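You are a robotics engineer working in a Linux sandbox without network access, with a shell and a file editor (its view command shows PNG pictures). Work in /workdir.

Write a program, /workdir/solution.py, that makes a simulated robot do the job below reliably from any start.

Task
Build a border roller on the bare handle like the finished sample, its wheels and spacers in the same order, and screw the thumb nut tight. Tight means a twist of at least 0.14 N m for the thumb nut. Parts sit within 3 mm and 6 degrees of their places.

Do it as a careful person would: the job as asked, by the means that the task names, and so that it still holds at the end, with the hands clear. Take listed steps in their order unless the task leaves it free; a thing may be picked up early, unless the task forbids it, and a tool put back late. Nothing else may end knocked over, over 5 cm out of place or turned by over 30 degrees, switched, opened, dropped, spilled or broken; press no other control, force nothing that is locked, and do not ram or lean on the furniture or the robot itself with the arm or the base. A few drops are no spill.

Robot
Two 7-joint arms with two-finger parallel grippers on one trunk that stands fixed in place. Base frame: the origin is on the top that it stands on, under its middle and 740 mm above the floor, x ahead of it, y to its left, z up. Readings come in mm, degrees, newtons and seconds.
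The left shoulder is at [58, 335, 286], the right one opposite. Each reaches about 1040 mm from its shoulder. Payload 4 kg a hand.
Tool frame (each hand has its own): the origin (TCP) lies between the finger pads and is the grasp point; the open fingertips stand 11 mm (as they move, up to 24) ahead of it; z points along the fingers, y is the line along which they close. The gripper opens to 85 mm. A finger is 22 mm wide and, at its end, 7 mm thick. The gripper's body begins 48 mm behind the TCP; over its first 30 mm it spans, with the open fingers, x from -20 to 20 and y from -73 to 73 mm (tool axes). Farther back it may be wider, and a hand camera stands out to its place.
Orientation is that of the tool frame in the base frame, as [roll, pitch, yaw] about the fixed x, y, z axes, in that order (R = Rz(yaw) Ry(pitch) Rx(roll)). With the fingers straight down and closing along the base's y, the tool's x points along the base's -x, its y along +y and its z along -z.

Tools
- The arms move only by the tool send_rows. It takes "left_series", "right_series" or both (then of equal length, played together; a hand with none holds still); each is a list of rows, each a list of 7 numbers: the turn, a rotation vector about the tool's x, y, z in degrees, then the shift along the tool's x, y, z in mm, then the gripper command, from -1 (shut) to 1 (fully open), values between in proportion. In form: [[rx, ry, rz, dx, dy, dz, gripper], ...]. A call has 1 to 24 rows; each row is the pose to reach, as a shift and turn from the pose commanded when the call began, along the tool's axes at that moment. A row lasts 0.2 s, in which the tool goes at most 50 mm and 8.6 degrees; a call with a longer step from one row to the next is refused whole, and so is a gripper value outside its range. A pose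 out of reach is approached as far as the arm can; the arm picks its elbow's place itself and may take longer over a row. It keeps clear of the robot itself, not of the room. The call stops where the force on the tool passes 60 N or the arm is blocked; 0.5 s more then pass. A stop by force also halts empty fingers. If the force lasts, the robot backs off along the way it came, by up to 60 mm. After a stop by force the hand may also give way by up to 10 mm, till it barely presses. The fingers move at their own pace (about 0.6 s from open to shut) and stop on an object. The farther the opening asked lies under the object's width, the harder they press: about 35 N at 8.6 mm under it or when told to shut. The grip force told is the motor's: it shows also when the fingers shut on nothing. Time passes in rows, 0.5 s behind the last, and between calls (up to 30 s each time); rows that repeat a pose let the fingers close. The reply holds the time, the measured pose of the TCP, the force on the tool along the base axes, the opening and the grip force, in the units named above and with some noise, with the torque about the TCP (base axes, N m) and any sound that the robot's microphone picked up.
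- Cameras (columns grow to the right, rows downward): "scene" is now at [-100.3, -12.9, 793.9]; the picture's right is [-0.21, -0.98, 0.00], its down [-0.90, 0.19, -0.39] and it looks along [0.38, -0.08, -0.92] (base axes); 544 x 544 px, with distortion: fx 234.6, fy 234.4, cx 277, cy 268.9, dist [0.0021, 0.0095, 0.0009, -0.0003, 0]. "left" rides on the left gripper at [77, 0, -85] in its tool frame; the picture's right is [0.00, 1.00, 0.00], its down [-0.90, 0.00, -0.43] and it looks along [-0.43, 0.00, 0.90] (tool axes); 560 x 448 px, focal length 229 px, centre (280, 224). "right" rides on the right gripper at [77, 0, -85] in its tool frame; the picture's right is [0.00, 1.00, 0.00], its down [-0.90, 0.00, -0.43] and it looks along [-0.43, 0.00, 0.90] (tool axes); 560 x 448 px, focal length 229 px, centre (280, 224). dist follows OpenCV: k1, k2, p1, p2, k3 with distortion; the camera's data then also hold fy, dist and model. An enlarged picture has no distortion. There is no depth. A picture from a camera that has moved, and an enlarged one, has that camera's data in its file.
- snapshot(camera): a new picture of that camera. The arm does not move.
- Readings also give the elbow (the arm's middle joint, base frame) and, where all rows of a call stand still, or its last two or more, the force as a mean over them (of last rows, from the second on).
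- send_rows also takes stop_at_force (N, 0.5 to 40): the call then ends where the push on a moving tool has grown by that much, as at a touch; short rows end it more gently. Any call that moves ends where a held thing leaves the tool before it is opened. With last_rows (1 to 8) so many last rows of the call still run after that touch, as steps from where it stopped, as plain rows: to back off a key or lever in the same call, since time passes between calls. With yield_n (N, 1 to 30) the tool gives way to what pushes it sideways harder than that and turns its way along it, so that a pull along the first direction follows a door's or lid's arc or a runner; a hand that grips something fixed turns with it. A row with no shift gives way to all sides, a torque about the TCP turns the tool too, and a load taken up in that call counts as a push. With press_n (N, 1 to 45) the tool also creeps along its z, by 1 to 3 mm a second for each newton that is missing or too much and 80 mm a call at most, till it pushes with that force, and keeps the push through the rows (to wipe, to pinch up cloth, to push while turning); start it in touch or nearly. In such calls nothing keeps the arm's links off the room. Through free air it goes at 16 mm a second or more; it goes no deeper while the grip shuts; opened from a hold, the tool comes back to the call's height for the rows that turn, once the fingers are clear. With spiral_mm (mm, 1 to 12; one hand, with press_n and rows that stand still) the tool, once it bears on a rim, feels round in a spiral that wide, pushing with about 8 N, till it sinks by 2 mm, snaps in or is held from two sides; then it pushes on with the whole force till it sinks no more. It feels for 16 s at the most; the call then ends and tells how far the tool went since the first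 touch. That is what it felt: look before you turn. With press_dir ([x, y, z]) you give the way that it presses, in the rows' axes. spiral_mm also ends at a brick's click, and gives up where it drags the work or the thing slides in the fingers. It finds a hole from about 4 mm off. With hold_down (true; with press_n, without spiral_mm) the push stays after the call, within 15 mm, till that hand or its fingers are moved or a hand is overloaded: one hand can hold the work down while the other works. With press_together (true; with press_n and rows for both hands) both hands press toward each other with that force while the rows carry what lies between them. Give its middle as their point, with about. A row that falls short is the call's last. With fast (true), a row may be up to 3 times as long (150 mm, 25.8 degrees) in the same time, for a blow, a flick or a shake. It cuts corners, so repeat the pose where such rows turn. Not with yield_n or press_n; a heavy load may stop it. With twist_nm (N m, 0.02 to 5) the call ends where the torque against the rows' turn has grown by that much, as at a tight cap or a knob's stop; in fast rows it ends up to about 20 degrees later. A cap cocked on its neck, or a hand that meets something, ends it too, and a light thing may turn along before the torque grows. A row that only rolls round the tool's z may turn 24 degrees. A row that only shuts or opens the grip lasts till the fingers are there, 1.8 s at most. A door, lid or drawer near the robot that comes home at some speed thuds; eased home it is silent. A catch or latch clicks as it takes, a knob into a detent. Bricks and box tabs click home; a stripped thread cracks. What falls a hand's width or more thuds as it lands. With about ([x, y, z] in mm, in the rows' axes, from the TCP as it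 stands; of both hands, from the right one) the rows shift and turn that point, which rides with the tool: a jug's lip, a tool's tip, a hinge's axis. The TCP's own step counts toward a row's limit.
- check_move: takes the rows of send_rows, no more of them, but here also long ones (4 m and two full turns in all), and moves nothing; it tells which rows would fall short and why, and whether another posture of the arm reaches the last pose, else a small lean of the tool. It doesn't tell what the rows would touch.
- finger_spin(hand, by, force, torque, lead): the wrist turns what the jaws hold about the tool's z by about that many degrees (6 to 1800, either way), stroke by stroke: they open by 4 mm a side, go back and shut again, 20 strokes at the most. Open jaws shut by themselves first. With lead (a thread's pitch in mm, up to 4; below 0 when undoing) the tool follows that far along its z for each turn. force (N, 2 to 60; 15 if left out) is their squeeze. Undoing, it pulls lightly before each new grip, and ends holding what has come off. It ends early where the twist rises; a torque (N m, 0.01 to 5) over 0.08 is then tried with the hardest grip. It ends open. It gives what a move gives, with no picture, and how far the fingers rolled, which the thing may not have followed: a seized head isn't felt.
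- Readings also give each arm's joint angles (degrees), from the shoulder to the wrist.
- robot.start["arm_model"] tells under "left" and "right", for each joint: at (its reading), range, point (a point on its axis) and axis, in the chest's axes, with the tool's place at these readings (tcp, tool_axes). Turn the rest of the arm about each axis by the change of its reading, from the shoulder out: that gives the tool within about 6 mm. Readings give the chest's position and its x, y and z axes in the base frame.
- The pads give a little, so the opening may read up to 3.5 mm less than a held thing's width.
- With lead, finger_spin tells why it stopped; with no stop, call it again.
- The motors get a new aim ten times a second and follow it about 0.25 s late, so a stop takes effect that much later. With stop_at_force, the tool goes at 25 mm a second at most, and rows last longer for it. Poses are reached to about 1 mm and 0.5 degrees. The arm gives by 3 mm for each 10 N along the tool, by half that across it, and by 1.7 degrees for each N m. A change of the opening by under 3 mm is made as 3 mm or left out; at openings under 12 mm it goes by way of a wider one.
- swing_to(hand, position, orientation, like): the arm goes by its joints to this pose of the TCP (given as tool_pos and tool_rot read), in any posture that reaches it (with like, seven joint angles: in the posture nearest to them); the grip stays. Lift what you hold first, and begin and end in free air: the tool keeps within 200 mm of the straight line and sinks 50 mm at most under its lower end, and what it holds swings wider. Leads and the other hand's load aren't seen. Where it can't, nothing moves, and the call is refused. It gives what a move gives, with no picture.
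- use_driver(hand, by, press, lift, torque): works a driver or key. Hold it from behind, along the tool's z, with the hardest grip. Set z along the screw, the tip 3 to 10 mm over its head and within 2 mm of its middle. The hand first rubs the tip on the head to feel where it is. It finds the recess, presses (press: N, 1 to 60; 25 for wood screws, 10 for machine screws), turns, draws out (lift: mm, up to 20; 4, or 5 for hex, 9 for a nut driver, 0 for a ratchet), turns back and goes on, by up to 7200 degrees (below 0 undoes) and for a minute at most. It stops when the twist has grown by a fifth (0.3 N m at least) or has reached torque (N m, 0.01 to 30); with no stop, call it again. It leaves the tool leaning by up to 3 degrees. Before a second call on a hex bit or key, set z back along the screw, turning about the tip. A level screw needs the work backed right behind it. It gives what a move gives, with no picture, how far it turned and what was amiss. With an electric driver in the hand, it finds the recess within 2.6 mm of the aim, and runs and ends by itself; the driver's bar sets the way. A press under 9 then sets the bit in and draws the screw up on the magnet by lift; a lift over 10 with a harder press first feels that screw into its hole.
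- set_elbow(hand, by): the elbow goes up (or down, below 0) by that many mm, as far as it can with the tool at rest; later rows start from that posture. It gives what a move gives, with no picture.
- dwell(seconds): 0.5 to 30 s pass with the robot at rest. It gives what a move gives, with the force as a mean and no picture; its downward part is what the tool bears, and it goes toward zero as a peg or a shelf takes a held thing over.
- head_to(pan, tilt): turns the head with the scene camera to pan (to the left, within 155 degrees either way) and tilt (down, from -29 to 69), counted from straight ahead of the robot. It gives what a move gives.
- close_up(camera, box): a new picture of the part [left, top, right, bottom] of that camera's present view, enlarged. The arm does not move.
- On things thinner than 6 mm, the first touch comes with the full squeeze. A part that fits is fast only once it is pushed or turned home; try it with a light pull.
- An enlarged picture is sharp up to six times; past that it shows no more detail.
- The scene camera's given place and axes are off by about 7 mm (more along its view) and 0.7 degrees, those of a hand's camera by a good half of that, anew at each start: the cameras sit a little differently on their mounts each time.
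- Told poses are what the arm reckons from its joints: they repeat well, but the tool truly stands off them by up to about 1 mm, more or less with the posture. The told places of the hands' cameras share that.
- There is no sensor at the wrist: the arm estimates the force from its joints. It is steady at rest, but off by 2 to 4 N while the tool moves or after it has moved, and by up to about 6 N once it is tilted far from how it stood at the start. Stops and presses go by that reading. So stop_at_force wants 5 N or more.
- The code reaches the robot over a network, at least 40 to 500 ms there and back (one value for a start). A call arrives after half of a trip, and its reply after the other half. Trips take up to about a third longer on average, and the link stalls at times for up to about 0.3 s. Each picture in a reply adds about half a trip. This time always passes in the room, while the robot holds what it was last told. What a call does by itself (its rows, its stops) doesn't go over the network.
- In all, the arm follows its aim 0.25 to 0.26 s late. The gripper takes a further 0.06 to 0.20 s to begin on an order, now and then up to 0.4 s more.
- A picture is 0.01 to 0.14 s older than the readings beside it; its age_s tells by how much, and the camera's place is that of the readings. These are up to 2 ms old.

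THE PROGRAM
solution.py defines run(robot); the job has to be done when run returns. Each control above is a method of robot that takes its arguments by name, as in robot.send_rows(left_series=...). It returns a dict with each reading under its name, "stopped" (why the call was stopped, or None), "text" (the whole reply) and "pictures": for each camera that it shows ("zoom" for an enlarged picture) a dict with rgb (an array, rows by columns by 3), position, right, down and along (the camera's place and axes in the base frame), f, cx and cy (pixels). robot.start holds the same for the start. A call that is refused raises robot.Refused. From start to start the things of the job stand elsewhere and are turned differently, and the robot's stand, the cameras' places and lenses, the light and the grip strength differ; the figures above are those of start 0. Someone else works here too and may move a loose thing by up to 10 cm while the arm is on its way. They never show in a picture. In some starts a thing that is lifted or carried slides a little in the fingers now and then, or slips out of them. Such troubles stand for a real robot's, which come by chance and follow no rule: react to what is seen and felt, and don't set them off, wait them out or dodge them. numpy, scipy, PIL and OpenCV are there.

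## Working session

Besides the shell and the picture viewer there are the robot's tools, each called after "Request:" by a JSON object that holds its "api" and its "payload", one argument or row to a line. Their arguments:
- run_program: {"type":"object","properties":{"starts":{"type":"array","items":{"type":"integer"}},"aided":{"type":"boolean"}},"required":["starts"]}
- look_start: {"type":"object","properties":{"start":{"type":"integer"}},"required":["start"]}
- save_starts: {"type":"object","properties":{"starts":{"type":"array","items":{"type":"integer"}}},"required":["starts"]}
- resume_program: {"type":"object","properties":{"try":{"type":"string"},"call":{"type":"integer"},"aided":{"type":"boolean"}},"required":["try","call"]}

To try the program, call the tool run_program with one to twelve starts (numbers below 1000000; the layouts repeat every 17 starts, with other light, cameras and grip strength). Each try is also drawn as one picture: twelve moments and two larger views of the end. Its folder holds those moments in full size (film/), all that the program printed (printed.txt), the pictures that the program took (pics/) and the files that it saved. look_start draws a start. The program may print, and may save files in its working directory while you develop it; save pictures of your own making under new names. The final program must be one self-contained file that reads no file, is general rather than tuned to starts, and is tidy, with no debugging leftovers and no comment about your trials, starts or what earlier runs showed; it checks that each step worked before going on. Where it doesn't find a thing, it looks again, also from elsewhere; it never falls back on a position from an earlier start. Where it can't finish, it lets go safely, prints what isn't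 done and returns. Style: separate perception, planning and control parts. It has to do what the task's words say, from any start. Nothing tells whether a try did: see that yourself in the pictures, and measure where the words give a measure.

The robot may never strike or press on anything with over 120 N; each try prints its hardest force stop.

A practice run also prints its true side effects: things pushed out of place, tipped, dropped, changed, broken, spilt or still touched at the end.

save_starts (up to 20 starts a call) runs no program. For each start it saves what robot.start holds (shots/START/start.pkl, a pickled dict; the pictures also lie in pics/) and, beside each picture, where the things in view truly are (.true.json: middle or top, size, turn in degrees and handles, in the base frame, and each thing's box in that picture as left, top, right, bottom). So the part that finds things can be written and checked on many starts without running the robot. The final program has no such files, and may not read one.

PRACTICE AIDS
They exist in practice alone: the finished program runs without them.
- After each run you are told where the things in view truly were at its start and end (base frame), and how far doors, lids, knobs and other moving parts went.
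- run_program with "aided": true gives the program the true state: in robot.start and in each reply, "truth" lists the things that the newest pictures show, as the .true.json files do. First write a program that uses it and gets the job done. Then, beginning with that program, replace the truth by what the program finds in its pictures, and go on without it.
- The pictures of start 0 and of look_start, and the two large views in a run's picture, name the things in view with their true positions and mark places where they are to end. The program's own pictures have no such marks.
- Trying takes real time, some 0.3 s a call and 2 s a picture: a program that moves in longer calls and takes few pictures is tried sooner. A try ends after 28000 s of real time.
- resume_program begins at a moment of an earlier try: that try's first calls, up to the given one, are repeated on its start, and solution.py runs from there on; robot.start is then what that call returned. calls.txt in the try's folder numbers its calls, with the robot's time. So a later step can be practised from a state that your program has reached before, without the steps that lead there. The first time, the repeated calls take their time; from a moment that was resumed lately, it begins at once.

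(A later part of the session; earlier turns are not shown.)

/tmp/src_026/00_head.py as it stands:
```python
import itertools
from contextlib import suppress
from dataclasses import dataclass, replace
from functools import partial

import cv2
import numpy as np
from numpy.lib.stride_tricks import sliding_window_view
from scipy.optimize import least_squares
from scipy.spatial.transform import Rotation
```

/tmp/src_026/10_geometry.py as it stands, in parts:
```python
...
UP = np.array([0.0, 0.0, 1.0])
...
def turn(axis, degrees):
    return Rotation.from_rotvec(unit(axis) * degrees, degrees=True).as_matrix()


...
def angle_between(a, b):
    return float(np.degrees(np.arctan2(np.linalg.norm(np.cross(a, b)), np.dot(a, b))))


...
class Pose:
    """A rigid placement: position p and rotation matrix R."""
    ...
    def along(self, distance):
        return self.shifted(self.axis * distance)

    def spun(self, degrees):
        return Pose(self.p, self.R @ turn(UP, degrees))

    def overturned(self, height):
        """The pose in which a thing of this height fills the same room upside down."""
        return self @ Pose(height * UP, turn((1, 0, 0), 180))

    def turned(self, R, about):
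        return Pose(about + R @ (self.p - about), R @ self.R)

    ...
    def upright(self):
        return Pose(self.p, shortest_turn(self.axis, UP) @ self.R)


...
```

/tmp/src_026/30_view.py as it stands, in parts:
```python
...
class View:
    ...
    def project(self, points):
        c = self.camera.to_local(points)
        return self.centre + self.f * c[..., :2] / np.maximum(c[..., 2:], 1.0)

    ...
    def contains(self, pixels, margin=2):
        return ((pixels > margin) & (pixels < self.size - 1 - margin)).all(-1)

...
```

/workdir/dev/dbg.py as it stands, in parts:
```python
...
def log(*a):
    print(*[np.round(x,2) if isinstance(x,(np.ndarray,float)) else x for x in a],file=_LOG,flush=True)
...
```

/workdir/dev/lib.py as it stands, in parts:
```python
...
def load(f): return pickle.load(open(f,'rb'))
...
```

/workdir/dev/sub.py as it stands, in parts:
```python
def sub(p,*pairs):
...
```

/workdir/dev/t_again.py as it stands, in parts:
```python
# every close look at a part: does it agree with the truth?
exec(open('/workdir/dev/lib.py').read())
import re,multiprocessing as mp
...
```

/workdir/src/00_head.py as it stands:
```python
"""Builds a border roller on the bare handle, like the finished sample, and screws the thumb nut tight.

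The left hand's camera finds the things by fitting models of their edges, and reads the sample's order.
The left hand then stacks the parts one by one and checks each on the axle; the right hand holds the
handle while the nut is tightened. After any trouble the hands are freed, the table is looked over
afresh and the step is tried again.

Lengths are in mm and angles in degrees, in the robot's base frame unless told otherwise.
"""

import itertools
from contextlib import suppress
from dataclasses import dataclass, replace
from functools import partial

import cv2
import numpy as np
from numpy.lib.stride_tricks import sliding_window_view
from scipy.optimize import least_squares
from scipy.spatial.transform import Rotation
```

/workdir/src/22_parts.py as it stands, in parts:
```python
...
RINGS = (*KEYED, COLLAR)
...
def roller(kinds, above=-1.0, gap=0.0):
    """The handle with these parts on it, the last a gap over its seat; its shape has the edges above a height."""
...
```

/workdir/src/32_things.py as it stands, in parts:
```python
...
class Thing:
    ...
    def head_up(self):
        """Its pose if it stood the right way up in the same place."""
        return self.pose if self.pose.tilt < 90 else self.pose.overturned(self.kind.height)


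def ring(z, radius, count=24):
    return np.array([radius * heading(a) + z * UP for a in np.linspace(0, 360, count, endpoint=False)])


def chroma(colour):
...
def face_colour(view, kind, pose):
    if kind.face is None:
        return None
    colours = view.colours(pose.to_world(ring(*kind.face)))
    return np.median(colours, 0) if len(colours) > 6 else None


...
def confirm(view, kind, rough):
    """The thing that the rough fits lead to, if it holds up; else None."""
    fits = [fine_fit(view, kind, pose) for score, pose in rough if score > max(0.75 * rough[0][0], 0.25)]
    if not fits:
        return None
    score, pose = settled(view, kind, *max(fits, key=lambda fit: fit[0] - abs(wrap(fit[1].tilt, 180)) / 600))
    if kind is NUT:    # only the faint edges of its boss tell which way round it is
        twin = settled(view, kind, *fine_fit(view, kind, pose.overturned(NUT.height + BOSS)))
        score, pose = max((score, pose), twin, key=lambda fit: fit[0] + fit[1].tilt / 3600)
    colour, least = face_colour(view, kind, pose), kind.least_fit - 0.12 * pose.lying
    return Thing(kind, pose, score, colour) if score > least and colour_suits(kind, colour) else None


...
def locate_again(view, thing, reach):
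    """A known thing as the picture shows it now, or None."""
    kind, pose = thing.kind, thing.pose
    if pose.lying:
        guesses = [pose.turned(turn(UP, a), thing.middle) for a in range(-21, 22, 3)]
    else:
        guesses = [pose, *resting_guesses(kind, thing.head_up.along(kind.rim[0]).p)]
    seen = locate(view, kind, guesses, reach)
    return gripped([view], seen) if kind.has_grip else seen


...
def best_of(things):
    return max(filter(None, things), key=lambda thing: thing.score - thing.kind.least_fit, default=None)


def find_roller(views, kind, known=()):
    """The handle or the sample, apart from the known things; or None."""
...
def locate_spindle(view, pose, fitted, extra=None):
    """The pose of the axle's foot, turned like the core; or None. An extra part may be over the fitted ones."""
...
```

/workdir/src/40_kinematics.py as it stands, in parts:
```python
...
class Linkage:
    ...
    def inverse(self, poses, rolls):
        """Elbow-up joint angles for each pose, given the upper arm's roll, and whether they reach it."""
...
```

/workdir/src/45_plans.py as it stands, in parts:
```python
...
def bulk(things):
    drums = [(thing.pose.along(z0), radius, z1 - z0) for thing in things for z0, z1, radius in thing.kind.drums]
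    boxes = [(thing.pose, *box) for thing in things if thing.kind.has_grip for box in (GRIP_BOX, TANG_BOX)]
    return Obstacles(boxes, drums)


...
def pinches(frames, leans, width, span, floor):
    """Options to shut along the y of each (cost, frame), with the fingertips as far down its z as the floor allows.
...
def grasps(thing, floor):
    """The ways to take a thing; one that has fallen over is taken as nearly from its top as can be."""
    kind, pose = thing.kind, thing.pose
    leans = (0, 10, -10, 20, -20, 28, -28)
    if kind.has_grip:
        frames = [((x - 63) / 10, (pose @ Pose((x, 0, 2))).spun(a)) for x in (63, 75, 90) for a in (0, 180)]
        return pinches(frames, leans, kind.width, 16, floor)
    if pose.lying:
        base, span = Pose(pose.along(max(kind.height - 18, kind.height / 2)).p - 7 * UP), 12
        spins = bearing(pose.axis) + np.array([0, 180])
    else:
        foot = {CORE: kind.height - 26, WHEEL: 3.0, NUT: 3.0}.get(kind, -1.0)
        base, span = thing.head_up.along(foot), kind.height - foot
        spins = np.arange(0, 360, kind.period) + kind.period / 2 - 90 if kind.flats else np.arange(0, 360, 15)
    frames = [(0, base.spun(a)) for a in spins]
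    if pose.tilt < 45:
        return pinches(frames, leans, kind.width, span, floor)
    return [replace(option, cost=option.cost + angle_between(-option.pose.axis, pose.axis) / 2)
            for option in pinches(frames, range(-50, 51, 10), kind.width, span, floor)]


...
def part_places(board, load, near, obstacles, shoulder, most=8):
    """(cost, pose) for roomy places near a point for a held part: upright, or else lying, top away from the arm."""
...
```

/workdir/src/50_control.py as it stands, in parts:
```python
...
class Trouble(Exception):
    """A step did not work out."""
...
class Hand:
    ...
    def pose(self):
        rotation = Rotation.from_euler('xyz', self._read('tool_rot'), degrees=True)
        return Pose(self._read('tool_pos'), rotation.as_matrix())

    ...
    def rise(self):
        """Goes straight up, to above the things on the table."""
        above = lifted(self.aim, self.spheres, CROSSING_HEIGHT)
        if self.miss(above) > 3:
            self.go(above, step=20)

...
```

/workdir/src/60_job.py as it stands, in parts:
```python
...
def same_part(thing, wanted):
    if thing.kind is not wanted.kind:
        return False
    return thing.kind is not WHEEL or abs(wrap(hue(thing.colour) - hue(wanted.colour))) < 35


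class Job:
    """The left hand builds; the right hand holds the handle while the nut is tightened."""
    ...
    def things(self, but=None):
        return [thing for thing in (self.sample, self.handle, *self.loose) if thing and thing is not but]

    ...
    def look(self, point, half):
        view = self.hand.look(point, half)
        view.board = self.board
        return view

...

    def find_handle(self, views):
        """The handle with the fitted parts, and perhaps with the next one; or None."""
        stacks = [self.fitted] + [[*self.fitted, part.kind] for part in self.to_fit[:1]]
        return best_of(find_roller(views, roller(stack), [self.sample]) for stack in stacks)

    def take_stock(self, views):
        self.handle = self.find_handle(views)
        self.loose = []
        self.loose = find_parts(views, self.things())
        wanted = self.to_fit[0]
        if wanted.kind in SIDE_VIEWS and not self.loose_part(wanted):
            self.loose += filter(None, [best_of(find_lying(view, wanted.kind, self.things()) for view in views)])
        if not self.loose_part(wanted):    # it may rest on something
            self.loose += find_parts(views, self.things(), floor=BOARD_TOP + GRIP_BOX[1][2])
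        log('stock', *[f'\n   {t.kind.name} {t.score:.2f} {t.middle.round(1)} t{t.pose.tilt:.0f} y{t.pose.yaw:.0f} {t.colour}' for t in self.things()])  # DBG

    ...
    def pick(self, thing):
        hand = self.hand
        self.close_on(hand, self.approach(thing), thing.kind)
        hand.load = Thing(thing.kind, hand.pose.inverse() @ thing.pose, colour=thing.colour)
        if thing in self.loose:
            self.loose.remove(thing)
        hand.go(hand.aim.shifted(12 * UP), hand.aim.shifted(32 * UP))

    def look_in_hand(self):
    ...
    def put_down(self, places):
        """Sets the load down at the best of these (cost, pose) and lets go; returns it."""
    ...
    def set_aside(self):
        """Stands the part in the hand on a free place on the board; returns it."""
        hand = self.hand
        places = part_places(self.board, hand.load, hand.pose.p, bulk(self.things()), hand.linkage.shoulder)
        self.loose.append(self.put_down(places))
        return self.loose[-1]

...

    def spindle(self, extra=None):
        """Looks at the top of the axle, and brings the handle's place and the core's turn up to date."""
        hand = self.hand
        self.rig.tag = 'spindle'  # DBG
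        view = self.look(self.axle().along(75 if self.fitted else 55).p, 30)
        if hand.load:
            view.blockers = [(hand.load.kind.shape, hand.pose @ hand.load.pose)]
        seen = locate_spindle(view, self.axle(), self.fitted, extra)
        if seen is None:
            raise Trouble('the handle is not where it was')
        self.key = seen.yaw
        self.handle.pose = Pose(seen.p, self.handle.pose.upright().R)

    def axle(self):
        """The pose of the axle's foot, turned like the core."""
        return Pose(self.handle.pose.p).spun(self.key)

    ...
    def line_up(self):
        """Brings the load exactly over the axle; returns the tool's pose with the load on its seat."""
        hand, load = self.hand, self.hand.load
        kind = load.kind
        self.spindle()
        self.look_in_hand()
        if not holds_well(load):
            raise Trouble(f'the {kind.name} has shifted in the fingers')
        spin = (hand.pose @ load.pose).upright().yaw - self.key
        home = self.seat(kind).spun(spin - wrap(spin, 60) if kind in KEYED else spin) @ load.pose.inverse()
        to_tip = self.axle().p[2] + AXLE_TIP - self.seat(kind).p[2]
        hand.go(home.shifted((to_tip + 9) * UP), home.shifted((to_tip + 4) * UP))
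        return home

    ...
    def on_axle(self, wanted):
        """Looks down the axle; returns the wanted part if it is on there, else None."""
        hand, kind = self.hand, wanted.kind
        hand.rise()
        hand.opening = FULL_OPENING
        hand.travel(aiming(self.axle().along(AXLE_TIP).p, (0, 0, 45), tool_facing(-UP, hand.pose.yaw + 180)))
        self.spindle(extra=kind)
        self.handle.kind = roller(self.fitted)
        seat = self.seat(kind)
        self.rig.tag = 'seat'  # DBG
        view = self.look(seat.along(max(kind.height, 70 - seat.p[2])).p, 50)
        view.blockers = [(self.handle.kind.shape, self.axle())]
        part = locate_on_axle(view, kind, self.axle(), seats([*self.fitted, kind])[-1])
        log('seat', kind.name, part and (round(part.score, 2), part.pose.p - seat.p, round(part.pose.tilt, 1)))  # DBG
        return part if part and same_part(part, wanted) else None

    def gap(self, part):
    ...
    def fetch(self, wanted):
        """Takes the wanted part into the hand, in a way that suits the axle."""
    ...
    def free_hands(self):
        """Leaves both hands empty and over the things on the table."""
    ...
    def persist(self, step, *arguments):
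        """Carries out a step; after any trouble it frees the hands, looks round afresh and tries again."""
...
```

```bash
cd /workdir; cat > /tmp/e5.py <<'E'
import sys; sys.path.insert(0,'/workdir/dev')
from sub import sub
sub('32_things.py',
('''        return self.pose if self.pose.tilt < 90 else self.pose.overturned(self.kind.height)
''','''        return self.pose if self.pose.tilt < 90 else self.pose.overturned(self.kind.height)

    def facing(self, direction):
        """Its pose; for a ring, which is alike both ways up, the one with the top toward this direction."""
        flip = self.kind in RINGS and self.pose.axis @ direction < 0
        return self.pose.overturned(self.kind.height) if flip else self.pose
'''),
('''    colour, least = face_colour(view, kind, pose), kind.least_fit''','''    pose = Thing(kind, pose).facing(view.camera.p - pose.p)
    colour, least = face_colour(view, kind, pose), kind.least_fit'''),
('''        guesses = [pose.turned(turn(UP, a), thing.middle) for a in range(-21, 22, 3)]
''','''        pose = thing.facing(view.camera.p - thing.middle)
        guesses = [pose.turned(turn(UP, a), thing.middle) for a in range(-21, 22, 3)]
'''))
sub('45_plans.py',
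('''    return [replace(option, cost=option.cost + angle_between(-option.pose.axis, pose.axis) / 2)
            for option in pinches(frames, range(-50, 51, 10), kind.width, span, floor)]
''','''    options = pinches(frames, range(-50, 51, 10), kind.width, span, floor)
    for option in options:
        option.cost += angle_between(-option.pose.axis, thing.facing(-option.pose.axis).axis) / 2
    return options
'''))
sub('00_head.py',('import dataclass, replace','import dataclass'))
sub('60_job.py',
('Thing(thing.kind, hand.pose.inverse() @ thing.pose, colour','Thing(thing.kind, hand.pose.inverse() @ thing.facing(-hand.pose.axis), colour'),
(('    def find_handle','    def take_stock'),'''    def find_handle(self, views):
        """The handle with the fitted parts, and perhaps with the next one; or None."""
        stacks = [self.fitted] + [[*self.fitted, part.kind] for part in self.to_fit[:1]]
        found = best_of(find_roller(views, roller(stack), [self.sample]) for stack in stacks)
        if found or not self.handle:
            return found
        return best_of(locate_again(view, self.handle, 12) for view in views    # a part may hide its foot
                       if view.contains(view.project(self.handle.pose.p)))

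'''),
(('    def spindle(','    def axle('),'''    def spindle(self, extra=None):
        """Brings the handle's place and the core's turn up to date; returns whether the axle's top was made out."""
        hand = self.hand
        self.rig.tag = 'spindle'  # DBG
        view = self.look(self.axle().along(75 if self.fitted else 55).p, 30)
        if hand.load:
            view.blockers = [(hand.load.kind.shape, hand.pose @ hand.load.pose)]
        seen = locate_spindle(view, self.axle(), self.fitted, extra)
        if seen:
            self.key = seen.yaw
            self.handle.pose = Pose(seen.p, self.handle.pose.upright().R)
        return seen is not None

'''),
('''        self.spindle()
        self.look_in_hand()''','''        if not self.spindle():
            raise Trouble('the handle is not where it was')
        self.look_in_hand()'''),
('''        self.spindle(extra=kind)
''','''        in_place = self.spindle(extra=kind)
'''),
('''        return part if part and same_part(part, wanted) else None
''','''        if not (in_place or part):
            raise Trouble('the handle is not where it was')
        return part if part and same_part(part, wanted) else None
'''))
E
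python3 /tmp/e5.py; grep -n "replace" src/*.py; cat > dev/edge.py <<'E'

# practice only: stands rings on edge, to try the recovery
def _edge(self,kind):
    hand=self.hand; part=min((t for t in self.loose if t.kind is kind),key=lambda t:abs(t.pose.p[0]-380))
    g0=globals()['grasps']
    def g(thing,floor):
        fr=[(0,thing.pose.along(-1).spun(a)) for a in np.arange(0,360,15)]
        return pinches(fr,(48,),kind.width,kind.height+4,floor)
    globals()['grasps']=g
    try: self.pick(part)
    finally: globals()['grasps']=g0
    self.look_in_hand()
    places=[(c,p) for c,p in part_places(self.board,hand.load,hand.pose.p,bulk(self.things()),hand.linkage.shoulder) if p.tilt>80]
    t=self.put_down(places); log('ON EDGE',kind.name,t.middle,t.pose.tilt)
    self.edge=t
def _refetch(self):
    t=self.edge
    self.to_fit.insert(0,t)
    lp=self.loose_part
    self.loose_part=lambda w: best_of(x for x in self.loose if same_part(x,w) and np.linalg.norm(x.middle-t.middle)<70 or (x.kind is w.kind and x.pose.lying))
    try:
        self.hand.rise(); self.fetch(t); log('FETCHED'); self.look_in_hand(); self.set_aside()
    finally: del self.loose_part; self.to_fit.pop(0)
def _build(self):
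    self.persist(self.study)
    for kind in RINGS:
        try:
            _edge(self,kind)
            self.persist(_refetch,self)
        except Trouble as e: log('FAILED',kind.name,e); print('FAILED',kind.name,e); self.free_hands()
    raise Trouble('end of test')
Job.build=_build
ATTEMPTS=3
E
dev/mk.sh dev/edge.py
```

```text
(no output)
```

Request:
{"api": "run_program", "payload": {
  "starts": [2,16],
  "aided": true
}}

```text
start 2: the program ran to its end; ended at 598 s after 240 calls; force stops 0; side effects: none; picture: runs/028_start2/film.png
truly, at the start (base frame, mm): roller handle middle [342.0, 123.0, 54.0], turned 45.0 degrees; roller core middle [264.0, 2.0, 40.0], turned -10.0 degrees; pink pattern wheel middle [502.0, 113.0, 15.0], turned 45.0 degrees; black spacer middle [292.0, -111.0, 13.0], turned -5.0 degrees; green pattern wheel middle [130.0, -131.0, 15.0], turned -29.0 degrees; black spacer middle [634.0, 221.0, 13.0], turned -139.0 degrees; yellow pattern wheel middle [388.0, -40.0, 15.0], turned 129.0 degrees; end collar middle [176.0, -199.0, 13.0], turned -53.0 degrees; thumb nut middle [465.0, 64.0, 15.0], turned 155.0 degrees; sample roller middle [486.0, 267.0, 56.0], turned 45.0 degrees; green t-shirt middle [416.0, 422.0, 23.0], its own corners (two of the hem, then the upper outer ends) [[493.0, 373.0, 2.0], [485.0, 464.0, 15.0], [439.0, 523.0, 11.0], [369.0, 325.0, 1.0]], the middle of its top edge [364.0, 521.0, 14.0], 24% lying open; lantern post middle [613.0, 542.0, 65.0], turned 45.0 degrees; roller parts board middle [371.0, 67.0, 4.0], turned 45.0 degrees; lantern post middle [574.0, 581.0, 65.0], turned 45.0 degrees; lantern post middle [653.0, 582.0, 65.0], turned 45.0 degrees; lantern post middle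 [614.0, 621.0, 65.0], turned 45.0 degrees
truly, at the end (base frame, mm): roller handle middle [342.0, 123.0, 54.0], turned 45.0 degrees; roller core middle [264.0, 2.0, 40.0], turned -10.0 degrees; pink pattern wheel middle [502.0, 113.0, 15.0], turned 45.0 degrees; black spacer middle [228.0, -106.0, 13.0], turned -4.0 degrees; green pattern wheel middle [130.0, -131.0, 15.0], turned -29.0 degrees; black spacer middle [634.0, 221.0, 13.0], turned -139.0 degrees; yellow pattern wheel middle [371.0, 2.0, 15.0], turned 180.0 degrees; end collar middle [308.0, -82.0, 13.0], turned 97.0 degrees; thumb nut middle [465.0, 64.0, 15.0], turned 155.0 degrees; green t-shirt middle [416.0, 422.0, 23.0], its own corners (two of the hem, then the upper outer ends) [[493.0, 373.0, 2.0], [485.0, 464.0, 15.0], [439.0, 523.0, 11.0], [369.0, 325.0, 1.0]], the middle of its top edge [364.0, 521.0, 14.0], 24% lying open; sample roller middle [486.0, 267.0, 56.0], turned 45.0 degrees; lantern post middle [574.0, 581.0, 65.0], turned 45.0 degrees; lantern post middle [613.0, 542.0, 65.0], turned 45.0 degrees; purple lantern panel middle [558.0, 637.0, 57.0], turned 45.0 degrees; green lantern panel middle [534.0, 661.0, 57.0], turned 45.0 degrees; purple lantern panel middle [510.0, 685.0, 57.0], turned 45.0 degrees
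Trying again: the wheel is nowhere in sight.
Trying again: the wheel is nowhere in sight.
FAILED spacer the spacer is not where it was
Giving up: end of test. Not done: fitting core, wheel, spacer, wheel, spacer, wheel, end collar, thumb nut; tightening the thumb nut.

start 16: the program ran to its end; ended at 862 s after 325 calls; force stops 0; side effects: none; picture: runs/028_start16/film.png
truly, at the start (base frame, mm): roller handle middle [395.0, 123.0, 54.0], turned -17.0 degrees; roller core middle [366.0, 8.0, 40.0], turned -159.0 degrees; pink pattern wheel middle [605.0, 231.0, 15.0], turned 133.0 degrees; black spacer middle [178.0, -68.0, 13.0], turned 31.0 degrees; green pattern wheel middle [269.0, -124.0, 15.0], turned 54.0 degrees; black spacer middle [530.0, 127.0, 13.0], turned -139.0 degrees; yellow pattern wheel middle [273.0, -13.0, 15.0], turned 5.0 degrees; end collar middle [175.0, 14.0, 13.0], turned -157.0 degrees; thumb nut middle [454.0, 16.0, 15.0], turned 132.0 degrees; sample roller middle [486.0, 267.0, 56.0], turned 45.0 degrees; green t-shirt middle [416.0, 422.0, 23.0], its own corners (two of the hem, then the upper outer ends) [[493.0, 373.0, 2.0], [485.0, 464.0, 15.0], [439.0, 523.0, 11.0], [369.0, 325.0, 1.0]], the middle of its top edge [364.0, 521.0, 14.0], 24% lying open; roller parts board middle [371.0, 67.0, 4.0], turned 45.0 degrees; lantern post middle [613.0, 542.0, 65.0], turned 45.0 degrees; lantern post middle [574.0, 581.0, 65.0], turned 45.0 degrees; lantern post middle [653.0, 582.0, 65.0], turned 45.0 degrees; lantern post middle [614.0, 621.0, 65.0], turned 45.0 degrees
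truly, at the end (base frame, mm): roller handle middle [395.0, 123.0, 54.0], turned -17.0 degrees; roller core middle [366.0, 8.0, 40.0], turned -159.0 degrees; pink pattern wheel middle [605.0, 231.0, 15.0], turned 133.0 degrees; black spacer middle [178.0, -68.0, 13.0], turned 31.0 degrees; green pattern wheel middle [269.0, -124.0, 15.0], turned 54.0 degrees; black spacer middle [538.0, 169.0, 25.0], turned -150.0 degrees; yellow pattern wheel middle [268.0, -13.0, 15.0], turned 120.0 degrees; end collar middle [189.0, -125.0, 26.0], turned -120.0 degrees; thumb nut middle [454.0, 16.0, 15.0], turned 132.0 degrees; green t-shirt middle [416.0, 422.0, 23.0], its own corners (two of the hem, then the upper outer ends) [[493.0, 373.0, 2.0], [485.0, 464.0, 15.0], [439.0, 523.0, 11.0], [369.0, 325.0, 1.0]], the middle of its top edge [364.0, 521.0, 14.0], 24% lying open; sample roller middle [486.0, 267.0, 56.0], turned 45.0 degrees; lantern post middle [574.0, 581.0, 65.0], turned 45.0 degrees; lantern post middle [613.0, 542.0, 65.0], turned 45.0 degrees; purple lantern panel middle [558.0, 637.0, 57.0], turned 45.0 degrees; green lantern panel middle [534.0, 661.0, 57.0], turned 45.0 degrees; purple lantern panel middle [510.0, 685.0, 57.0], turned 45.0 degrees
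Trying again: the spacer is not where it was.
Trying again: the spacer is not where it was.
FAILED spacer the spacer is not where it was
Trying again: the end collar is nowhere in sight.
Trying again: the end collar is nowhere in sight.
FAILED end collar the end collar is nowhere in sight
Giving up: end of test. Not done: fitting core, wheel, spacer, wheel, spacer, wheel, end collar, thumb nut; tightening the thumb nut.
```

```bash
cd /workdir && ls && ls src dev && wc -l src/*.py && ls -d runs/* 2>/dev/null | tail -5; cat dev/mk.sh; cat dev/lg.sh
```

```text
dev
pics
runs
shots
solution.py
src
start0
dev:
base.py
d11.py
dbg.py
drop.py
drops.py
edge.py
flip.py
geo.py
kin.py
lefts0.png
lefts1.png
lefts2.png
lg.sh
lib.py
lst.py
m.png
m2.png
mk.sh
mont.py
mount2.pkl
q.py
scenes0.png
scenes1.png
scenes2.png
show.py
sub.py
t1.py
t10.py
t11.py
t12.py
t13.py
t14.py
t15.py
t16.py
t17.py
t2.py
t3.py
t4.py
t5.py
t6.py
t7.py
t8.py
t9.py
t_again.py
t_held.py
t_seat.py
t_stock.py
things1.pkl
tr.sh
x_small.py
x_sp.py
x_survey.py
x_tip.py

src:
00_head.py
10_geometry.py
20_shapes.py
22_parts.py
30_view.py
32_things.py
33_sample.py
35_calib.py
40_kinematics.py
45_plans.py
50_control.py
60_job.py
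   21 src/00_head.py
  112 src/10_geometry.py
   93 src/20_shapes.py
  125 src/22_parts.py
  190 src/30_view.py
  282 src/32_things.py
   30 src/33_sample.py
   24 src/35_calib.py
  167 src/40_kinematics.py
  254 src/45_plans.py
  218 src/50_control.py
  551 src/60_job.py
 2067 total
runs/027_start16
runs/027_start20
runs/027_start27
runs/028_start16
runs/028_start2
#!/bin/bash
# mk.sh: debug build;  mk.sh final: clean build;  further files are appended to a debug build
cd /workdir
if [ "$1" = final ]; then cat src/*.py | grep -v '# DBG$' > solution.py
else cat src/*.py dev/dbg.py "$@" > solution.py; fi
python3 -c "import ast;ast.parse(open('solution.py').read())"
#!/bin/bash
# lg.sh run [from-pattern]: compact log
sed -n "/${2:-^mount}/,\$p" /workdir/runs/$1/log.txt | grep -v close_up | sed -e 's/send_rows //; s/ left / L /; s/ right / R /; s/, /,/g' | cut -c1-${3:-230}
```

```bash
cd /workdir && cat src/00_head.py src/10_geometry.py src/20_shapes.py src/22_parts.py
```

```text
"""Builds a border roller on the bare handle, like the finished sample, and screws the thumb nut tight.

The left hand's camera finds the things by fitting models of their edges, and reads the sample's order.
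The left hand then stacks the parts one by one and checks each on the axle; the right hand holds the
handle while the nut is tightened. After any trouble the hands are freed, the table is looked over
afresh and the step is tried again.

Lengths are in mm and angles in degrees, in the robot's base frame unless told otherwise.
"""

import itertools
from contextlib import suppress
from dataclasses import dataclass
from functools import partial

import cv2
import numpy as np
from numpy.lib.stride_tricks import sliding_window_view
from scipy.optimize import least_squares
from scipy.spatial.transform import Rotation

# ----------------------------------------------------------------------------
# Geometry
# ----------------------------------------------------------------------------

UP = np.array([0.0, 0.0, 1.0])


def unit(v):
    v = np.asarray(v, float)
    return v / np.linalg.norm(v, axis=-1, keepdims=True)


def turn(axis, degrees):
    return Rotation.from_rotvec(unit(axis) * degrees, degrees=True).as_matrix()


def heading(degrees):
    a = np.radians(degrees)
    return np.array([np.cos(a), np.sin(a), 0.0])


def bearing(v):
    return float(np.degrees(np.arctan2(v[1], v[0])))


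def wrap(degrees, period=360.0):
    return (degrees + period / 2) % period - period / 2


def angle_between(a, b):
    return float(np.degrees(np.arctan2(np.linalg.norm(np.cross(a, b)), np.dot(a, b))))


def shortest_turn(a, b):
    """The least rotation that takes direction a to direction b."""
    axis = np.cross(a, b)
    if np.linalg.norm(axis) < 1e-9:
        return np.eye(3) if np.dot(a, b) > 0 else turn(np.cross(a, [0.6, 0.8, 0.0]), 180)
    return turn(axis, angle_between(a, b))


class Pose:
    """A rigid placement: position p and rotation matrix R."""

    def __init__(self, p=(0, 0, 0), R=None):
        self.p = np.array(p, float)
        self.R = np.eye(3) if R is None else np.array(R, float)

    def __matmul__(self, other):
        return Pose(self.p + self.R @ other.p, self.R @ other.R)

    def inverse(self):
        return Pose(-self.R.T @ self.p, self.R.T)

    def to_world(self, points):
        return np.asarray(points, float) @ self.R.T + self.p

    def to_local(self, points):
        return (np.asarray(points, float) - self.p) @ self.R

    def shifted(self, by):
        return Pose(self.p + by, self.R)

    def along(self, distance):
        return self.shifted(self.axis * distance)

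    def spun(self, degrees):
        return Pose(self.p, self.R @ turn(UP, degrees))

    def overturned(self, height):
        """The pose in which a thing of this height fills the same room upside down."""
        return self @ Pose(height * UP, turn((1, 0, 0), 180))

    def turned(self, R, about):
        return Pose(about + R @ (self.p - about), R @ self.R)

    @property
    def axis(self):
        return self.R[:, 2]

    @property
    def tilt(self):
        return angle_between(self.axis, UP)

    @property
    def lying(self):
        return 45 < self.tilt < 135

    @property
    def yaw(self):
        return bearing(self.R[:, 0])

    def angle_to(self, other):
        return float(np.degrees(Rotation.from_matrix(self.R.T @ other.R).magnitude()))

    def toward(self, other, share):
        rotation = Rotation.from_matrix(other.R @ self.R.T).as_rotvec()
        return Pose(self.p + share * (other.p - self.p), Rotation.from_rotvec(share * rotation).as_matrix() @ self.R)

    def upright(self):
        return Pose(self.p, shortest_turn(self.axis, UP) @ self.R)


def straight_path(waypoints, step=45.0, turn_step=8.0):
    """Poses along straight lines through the waypoints, at most a step apart; the first is left out."""
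    path = []
    for start, goal in zip(waypoints, waypoints[1:]):
        count = int(np.ceil(max(np.linalg.norm(goal.p - start.p) / step, start.angle_to(goal) / turn_step, 1)))
        path += [start.toward(goal, share) for share in np.arange(1, count + 1) / count]
    return path


# ----------------------------------------------------------------------------
# The parts
# ----------------------------------------------------------------------------

def polygon_norm(xy, sides):
    """Distance from the axis, measured so that a regular polygon is a circle."""
    r = np.hypot(xy[..., 0], xy[..., 1])
    if not sides:
        return r
    step = 2 * np.pi / sides
    off = np.arctan2(xy[..., 1], xy[..., 0]) % step - step / 2
    return r * np.cos(off) / np.cos(step / 2)


class Shape:
    """The edges of a part in its own frame: z along the axis from the underside.

    rims:   (z, radius, sides, weight), a circle where sides is 0
    walls:  (z0, z1, radius, sides, weight), seen by their outline or corners
    lines:  (start, end, weight)
    solids: (z0, z1, radius, sides, bore, bore sides), which hide edges
    boxes:  (low corner, high corner), which hide edges too
    """

    def __init__(self, rims=(), walls=(), lines=(), solids=(), boxes=(), spacing=1.2):
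        self.rims, self.walls, self.solids, self.boxes, self.spacing = rims, walls, solids, boxes, spacing
        self.round_walls = [w for w in walls if not w[3]]
        parts = [self._line(*line) for line in lines]
        for z, radius, sides, weight in rims:
            if sides:
                ring = self._corners(radius, sides)
                parts += [self._line(a + z * UP, b + z * UP, weight)
                          for a, b in zip(ring, np.roll(ring, -1, 0))]
            else:
                ring = self._corners(radius, max(12, int(2 * np.pi * radius / spacing)))
                parts.append((ring + z * UP, np.cross(UP, ring) / radius, np.full(len(ring), weight)))
        for z0, z1, radius, sides, weight in walls:
            parts += [self._line(c + z0 * UP, c + z1 * UP, weight) for c in self._corners(radius, sides)]
        self.fixed = [tuple(np.concatenate(x) for x in zip(*parts))]

    @staticmethod
    def stacked(layers, above=-1.0):
        """One shape of several (shape, height) on one axis, with only the edges above a height."""
        rims = [(z + rim[0], *rim[1:]) for shape, z in layers for rim in shape.rims if z + rim[0] > above]
        walls = [(max(z + wall[0], above), z + wall[1], *wall[2:]) for shape, z in layers for wall in shape.walls
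                 if z + wall[1] > above]
        solids = [(z + solid[0], z + solid[1], *solid[2:]) for shape, z in layers for solid in shape.solids]
        return Shape(rims=rims, walls=walls, solids=solids)

    @staticmethod
    def _corners(radius, count):
        a = np.arange(count) * 2 * np.pi / max(count, 1)
        return radius * np.stack([np.cos(a), np.sin(a), 0 * a], 1)

    def _line(self, a, b, weight):
        a, b = np.array(a, float), np.array(b, float)
        count = max(2, int(np.linalg.norm(b - a) / self.spacing))
        t = (np.arange(count)[:, None] + 1.0) / (count + 1)
        return a + t * (b - a), np.tile(unit(b - a), (count, 1)), np.full(count, weight)

    def edges(self, eye, stride=1):
        """Points, tangents and weights of the edges that an eye at this place sees."""
        parts = list(self.fixed)
        reach = np.hypot(eye[0], eye[1])
        for z0, z1, radius, _, weight in self.round_walls:
            if reach > 1.3 * radius:
                for side in (-1, 1):
                    c = radius * heading(bearing(eye) + side * np.degrees(np.arccos(radius / reach)))
                    parts.append(self._line(c + z0 * UP, c + z1 * UP, weight))
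        points, tangents, weights = (np.concatenate(x)[::stride] for x in zip(*parts))
        seen = ~self.hides(points, eye)
        return points[seen], tangents[seen], weights[seen]

    def hides(self, points, eye, skin=0.12):
        """Which points lie behind this shape."""
        rays = unit(eye - points)
        rays[np.abs(rays) < 1e-6] = 1e-6
        hidden = np.zeros(len(points), bool)
        for z0, z1, radius, sides, bore, bore_sides in self.solids:
            t = np.sort((np.array([z0 + skin, z1 - skin]) - points[:, 2:]) / rays[:, 2:], 1)
            nearest = -(points[:, :2] * rays[:, :2]).sum(1) / (rays[:, :2] ** 2).sum(1)
            low, high = np.maximum(t[:, :1], 0), t[:, 1:]
            across = (radius + bore) / 2 / np.hypot(rays[:, :1], rays[:, 1:2])
            steps = np.hstack([low, high, nearest[:, None] + across * [-1, 0, 1], low + [0.5, 1.5, 4, 8, 14]])
            xy = points[:, None, :2] + np.clip(steps, low, high)[..., None] * rays[:, None, :2]
            inside = (polygon_norm(xy, sides) < radius - skin) & (polygon_norm(xy, bore_sides) > bore + skin)
            hidden |= inside.any(1) & (high > low)[:, 0]
        for low, high in self.boxes:
            t = np.sort(np.stack([(np.add(low, skin) - points) / rays, (np.subtract(high, skin) - points) / rays]), 0)
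            hidden |= np.maximum(t[0].max(1), 0) < t[1].min(1)
        return hidden


def outline_of(corners, weight):
    return [(a, b, weight) for a, b in zip(corners, np.roll(corners, -1, 0))]


def rectangle(low, high, z, weight):
    return outline_of([(low[0], low[1], z), (high[0], low[1], z), (high[0], high[1], z), (low[0], high[1], z)], weight)


def keyed_ring(radius, height, underside):
    """A chamfered ring with a chamfered six-sided bore."""
    return Shape(
        rims=[(height, radius - 0.6, 0, 0.5), (height - 0.6, radius, 0, 1.0), (0.6, radius, 0, underside),
              (height, 10.8, 6, 1.5), (height - 1.2, 9.55, 6, 1.5), (1.2, 9.55, 6, 0.7)],
        solids=[(0.6, height - 0.6, radius, 0, 10.6, 6), (1.2, height - 1.2, 12, 0, 9.55, 6),
                (0, height, radius - 0.6, 0, 10.8, 6)])


@dataclass(frozen=True, eq=False)
class Kind:
    """A sort of thing. Its frame has z along its axis, from its underside."""
    name: str
    shape: Shape
    drums: tuple               # its bulk, as cylinders (z0, z1, radius)
    rim: tuple                 # the circle by which it is spotted: (z, radius)
    face: tuple = None         # a circle that shows its colour: (z, radius)
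    period: float = 1          # the turn after which it looks the same
    width: float = 0           # between the fingers
    flats: bool = False        # the fingers have to meet its flats
    has_grip: bool = False     # a wooden grip runs along its x
    least_fit: float = 0.52    # the share of its edges that a picture has to show

    @property
    def height(self):
        return max(z1 for _, z1, _ in self.drums)


BOARD_TOP = 8.0
BOARD_HALF = np.array([330.0, 105.0])
GRIP_BOX = (np.array([50.0, -15.0, 0.0]), np.array([150.0, 15.0, 20.0]))
TANG_BOX = (np.array([12.0, -11.0, 0.0]), np.array([50.0, 11.0, 5.0]))
AXLE_TIP = 92.0
CORE_SEAT = 8.6
CORE_LENGTH = 64.6
CORE_TOP = CORE_SEAT + CORE_LENGTH
FLANGE = 4.0
BOSS = 4.0

BOARD = Shape(lines=rectangle(-BOARD_HALF, BOARD_HALF, BOARD_TOP, 1.0) + rectangle(-BOARD_HALF, BOARD_HALF, 0, 0.5),
              boxes=[((*-BOARD_HALF, 0), (*BOARD_HALF, BOARD_TOP))], spacing=4.0)
FINGER = Shape(lines=[((0, 0, 0), (0, 0, -38), 1.0)], boxes=[((-12, -4, -60), (12, 4, 0))])
AXLE = Shape(rims=[(3.8, 21.9, 0, 1.0), (8.3, 8.9, 0, 0.5), (81.8, 4, 0, 1.0), (AXLE_TIP - 1, 3, 0, 1.5),
                   (AXLE_TIP, 2, 0, 2.0)],
             walls=[(9, 81.8, 4, 0, 0.4), (83, AXLE_TIP - 1, 3, 0, 1.5)],
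             solids=[(0, 8.3, 8.9, 0, -1, 0), (8, 81.8, 4, 0, -1, 0), (81, AXLE_TIP - 1, 3, 0, -1, 0)])

WHEEL = Kind('wheel', keyed_ring(26.0, 14.0, 0.15), ((0, 14, 27.2),), rim=(14, 26), face=(14, 21), period=60, width=53)
SPACER = Kind('spacer', keyed_ring(16.95, 9.0, 0.6), ((0, 9, 17),), rim=(9, 17), face=(9, 13.8), period=60, width=34)
COLLAR = Kind('end collar',
              Shape(rims=[(9, 17.95, 0, 1.0), (9, 4.35, 0, 2.0), (0, 17.95, 0, 0.6)],
                    solids=[(0, 9, 17.95, 0, 4.35, 0)]),
              ((0, 9, 18),), rim=(9, 18), face=(9, 11), width=36, least_fit=0.62)
NUT = Kind('thumb nut',
           Shape(rims=[(14, 15, 12, 1.0), (14, 3.25, 0, 2.0), (BOSS, 15, 12, 0.6), (BOSS, 8, 0, 0.5),
                       (0, 8, 0, 1.0), (0, 3.25, 0, 2.0)],
                 walls=[(BOSS, 14, 14.9, 0, 0.6), (0, BOSS, 8, 0, 0.6)],
                 solids=[(BOSS, 14, 15, 12, 3.25, 0), (0, BOSS + 1, 8, 0, 3.25, 0)]),
           ((0, 14, 15),), rim=(14, 15), face=(9, 9), period=30, width=29, flats=True, least_fit=0.6)
CORE = Kind('core',
            Shape(rims=[(CORE_LENGTH, 9.25, 6, 1.5), (CORE_LENGTH, 4.35, 0, 1.5), (FLANGE, 18, 0, 1.0), (0, 18, 0, 0.6),
                        (0, 4.35, 0, 1.0), (FLANGE, 9.25, 6, 0.3)],
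                  walls=[(FLANGE, CORE_LENGTH, 9.25, 6, 0.3)],
                  solids=[(0, FLANGE, 18, 0, 4.35, 0), (3, CORE_LENGTH, 9.25, 6, 4.35, 0)]),
            ((0, FLANGE, 18), (0, CORE_LENGTH, 9.3)), rim=(FLANGE, 18), face=(CORE_LENGTH, 6.3), period=60, width=16,
            flats=True, least_fit=0.6)
SAMPLE = Kind('sample',
              Shape(rims=[(97, 15, 12, 1.5), (97, 3.25, 0, 2.0), (87, 15, 12, 0.5), (82.4, 17.95, 0, 0.7),
                          (73.4, 17.95, 0, 0.7), (72.4, 26, 0, 0.4)],
                    solids=[(87, 97, 15, 12, 3.25, 0), (73.4, 82.4, 17.95, 0, -1, 0)]),
              ((0, 73, 27.2), (0, 97, 18)), rim=(97, 15), face=(97, 9), period=30, has_grip=True)
PARTS = (CORE, WHEEL, SPACER, COLLAR, NUT)
KEYED = (WHEEL, SPACER)
RINGS = (*KEYED, COLLAR)


def ring_on_edge(kind):
    """The outer edges of a ring."""
    radius, height = kind.rim[1], kind.height
    return Shape(rims=[(height - 0.3, radius, 0, 1.0), (0.3, radius, 0, 1.0)], walls=[(0, height, radius, 0, 6.0)],
                 solids=[(0.3, height - 0.3, radius, 0, -1, 0)])


SIDE_VIEWS = {    # the edges that mark out a part that has fallen over
    CORE: Shape(rims=[(CORE_LENGTH, 9.25, 6, 1.0), (FLANGE, 18, 0, 0.7), (0, 18, 0, 0.7)],
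                walls=[(FLANGE, CORE_LENGTH, 9.25, 6, 1.0)], solids=CORE.shape.solids),
    NUT: Shape(rims=[(14, 15, 12, 1.0), (BOSS, 15, 12, 0.6), (0, 8, 0, 1.5)],
               walls=[(BOSS, 14, 15, 0, 4.0), (0, BOSS, 8, 0, 4.0)], solids=NUT.shape.solids),
    **{kind: ring_on_edge(kind) for kind in RINGS}}


def on_its_side(kind, yaw):
    """The axes of a part that lies with its top toward yaw; the core's top end drops to the ground."""
    return turn(UP, yaw) @ turn((0, 1, 0), 98 if kind is CORE else 90)


def seats(kinds):
    """The height above the handle's underside at which each of these parts sits, when stacked in turn."""
    heights, z = [], CORE_SEAT
    for kind in kinds:
        z = {COLLAR: CORE_TOP, NUT: SAMPLE.height - NUT.height}.get(kind, z)
        heights.append(z)
        z += FLANGE if kind is CORE else kind.height + 0.1
    return heights


def roller(kinds, above=-1.0, gap=0.0):
    """The handle with these parts on it, the last a gap over its seat; its shape has the edges above a height."""
    layers = [(kind, z + gap * (i == len(kinds) - 1)) for i, (kind, z) in enumerate(zip(kinds, seats(kinds)))]
    drums = [(0, CORE_SEAT, 22), (0, AXLE_TIP, 4)]
    drums += [(z + z0, z + z1, radius) for kind, z in layers for z0, z1, radius in kind.drums]
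    drums += [(CORE_TOP, AXLE_TIP + NUT.height, 15)] * (COLLAR in kinds)    # the nut may be on
    rim = max([(3.8, 22)] + [(z + kind.rim[0], kind.rim[1]) for kind, z in layers if kind is WHEEL])
    shape = Shape.stacked([(AXLE, 0)] + [(kind.shape, z) for kind, z in layers], above)
    return Kind('handle', shape, tuple(drums), rim, period=60 if kinds else 1, width=30, has_grip=True, least_fit=0.38)
```

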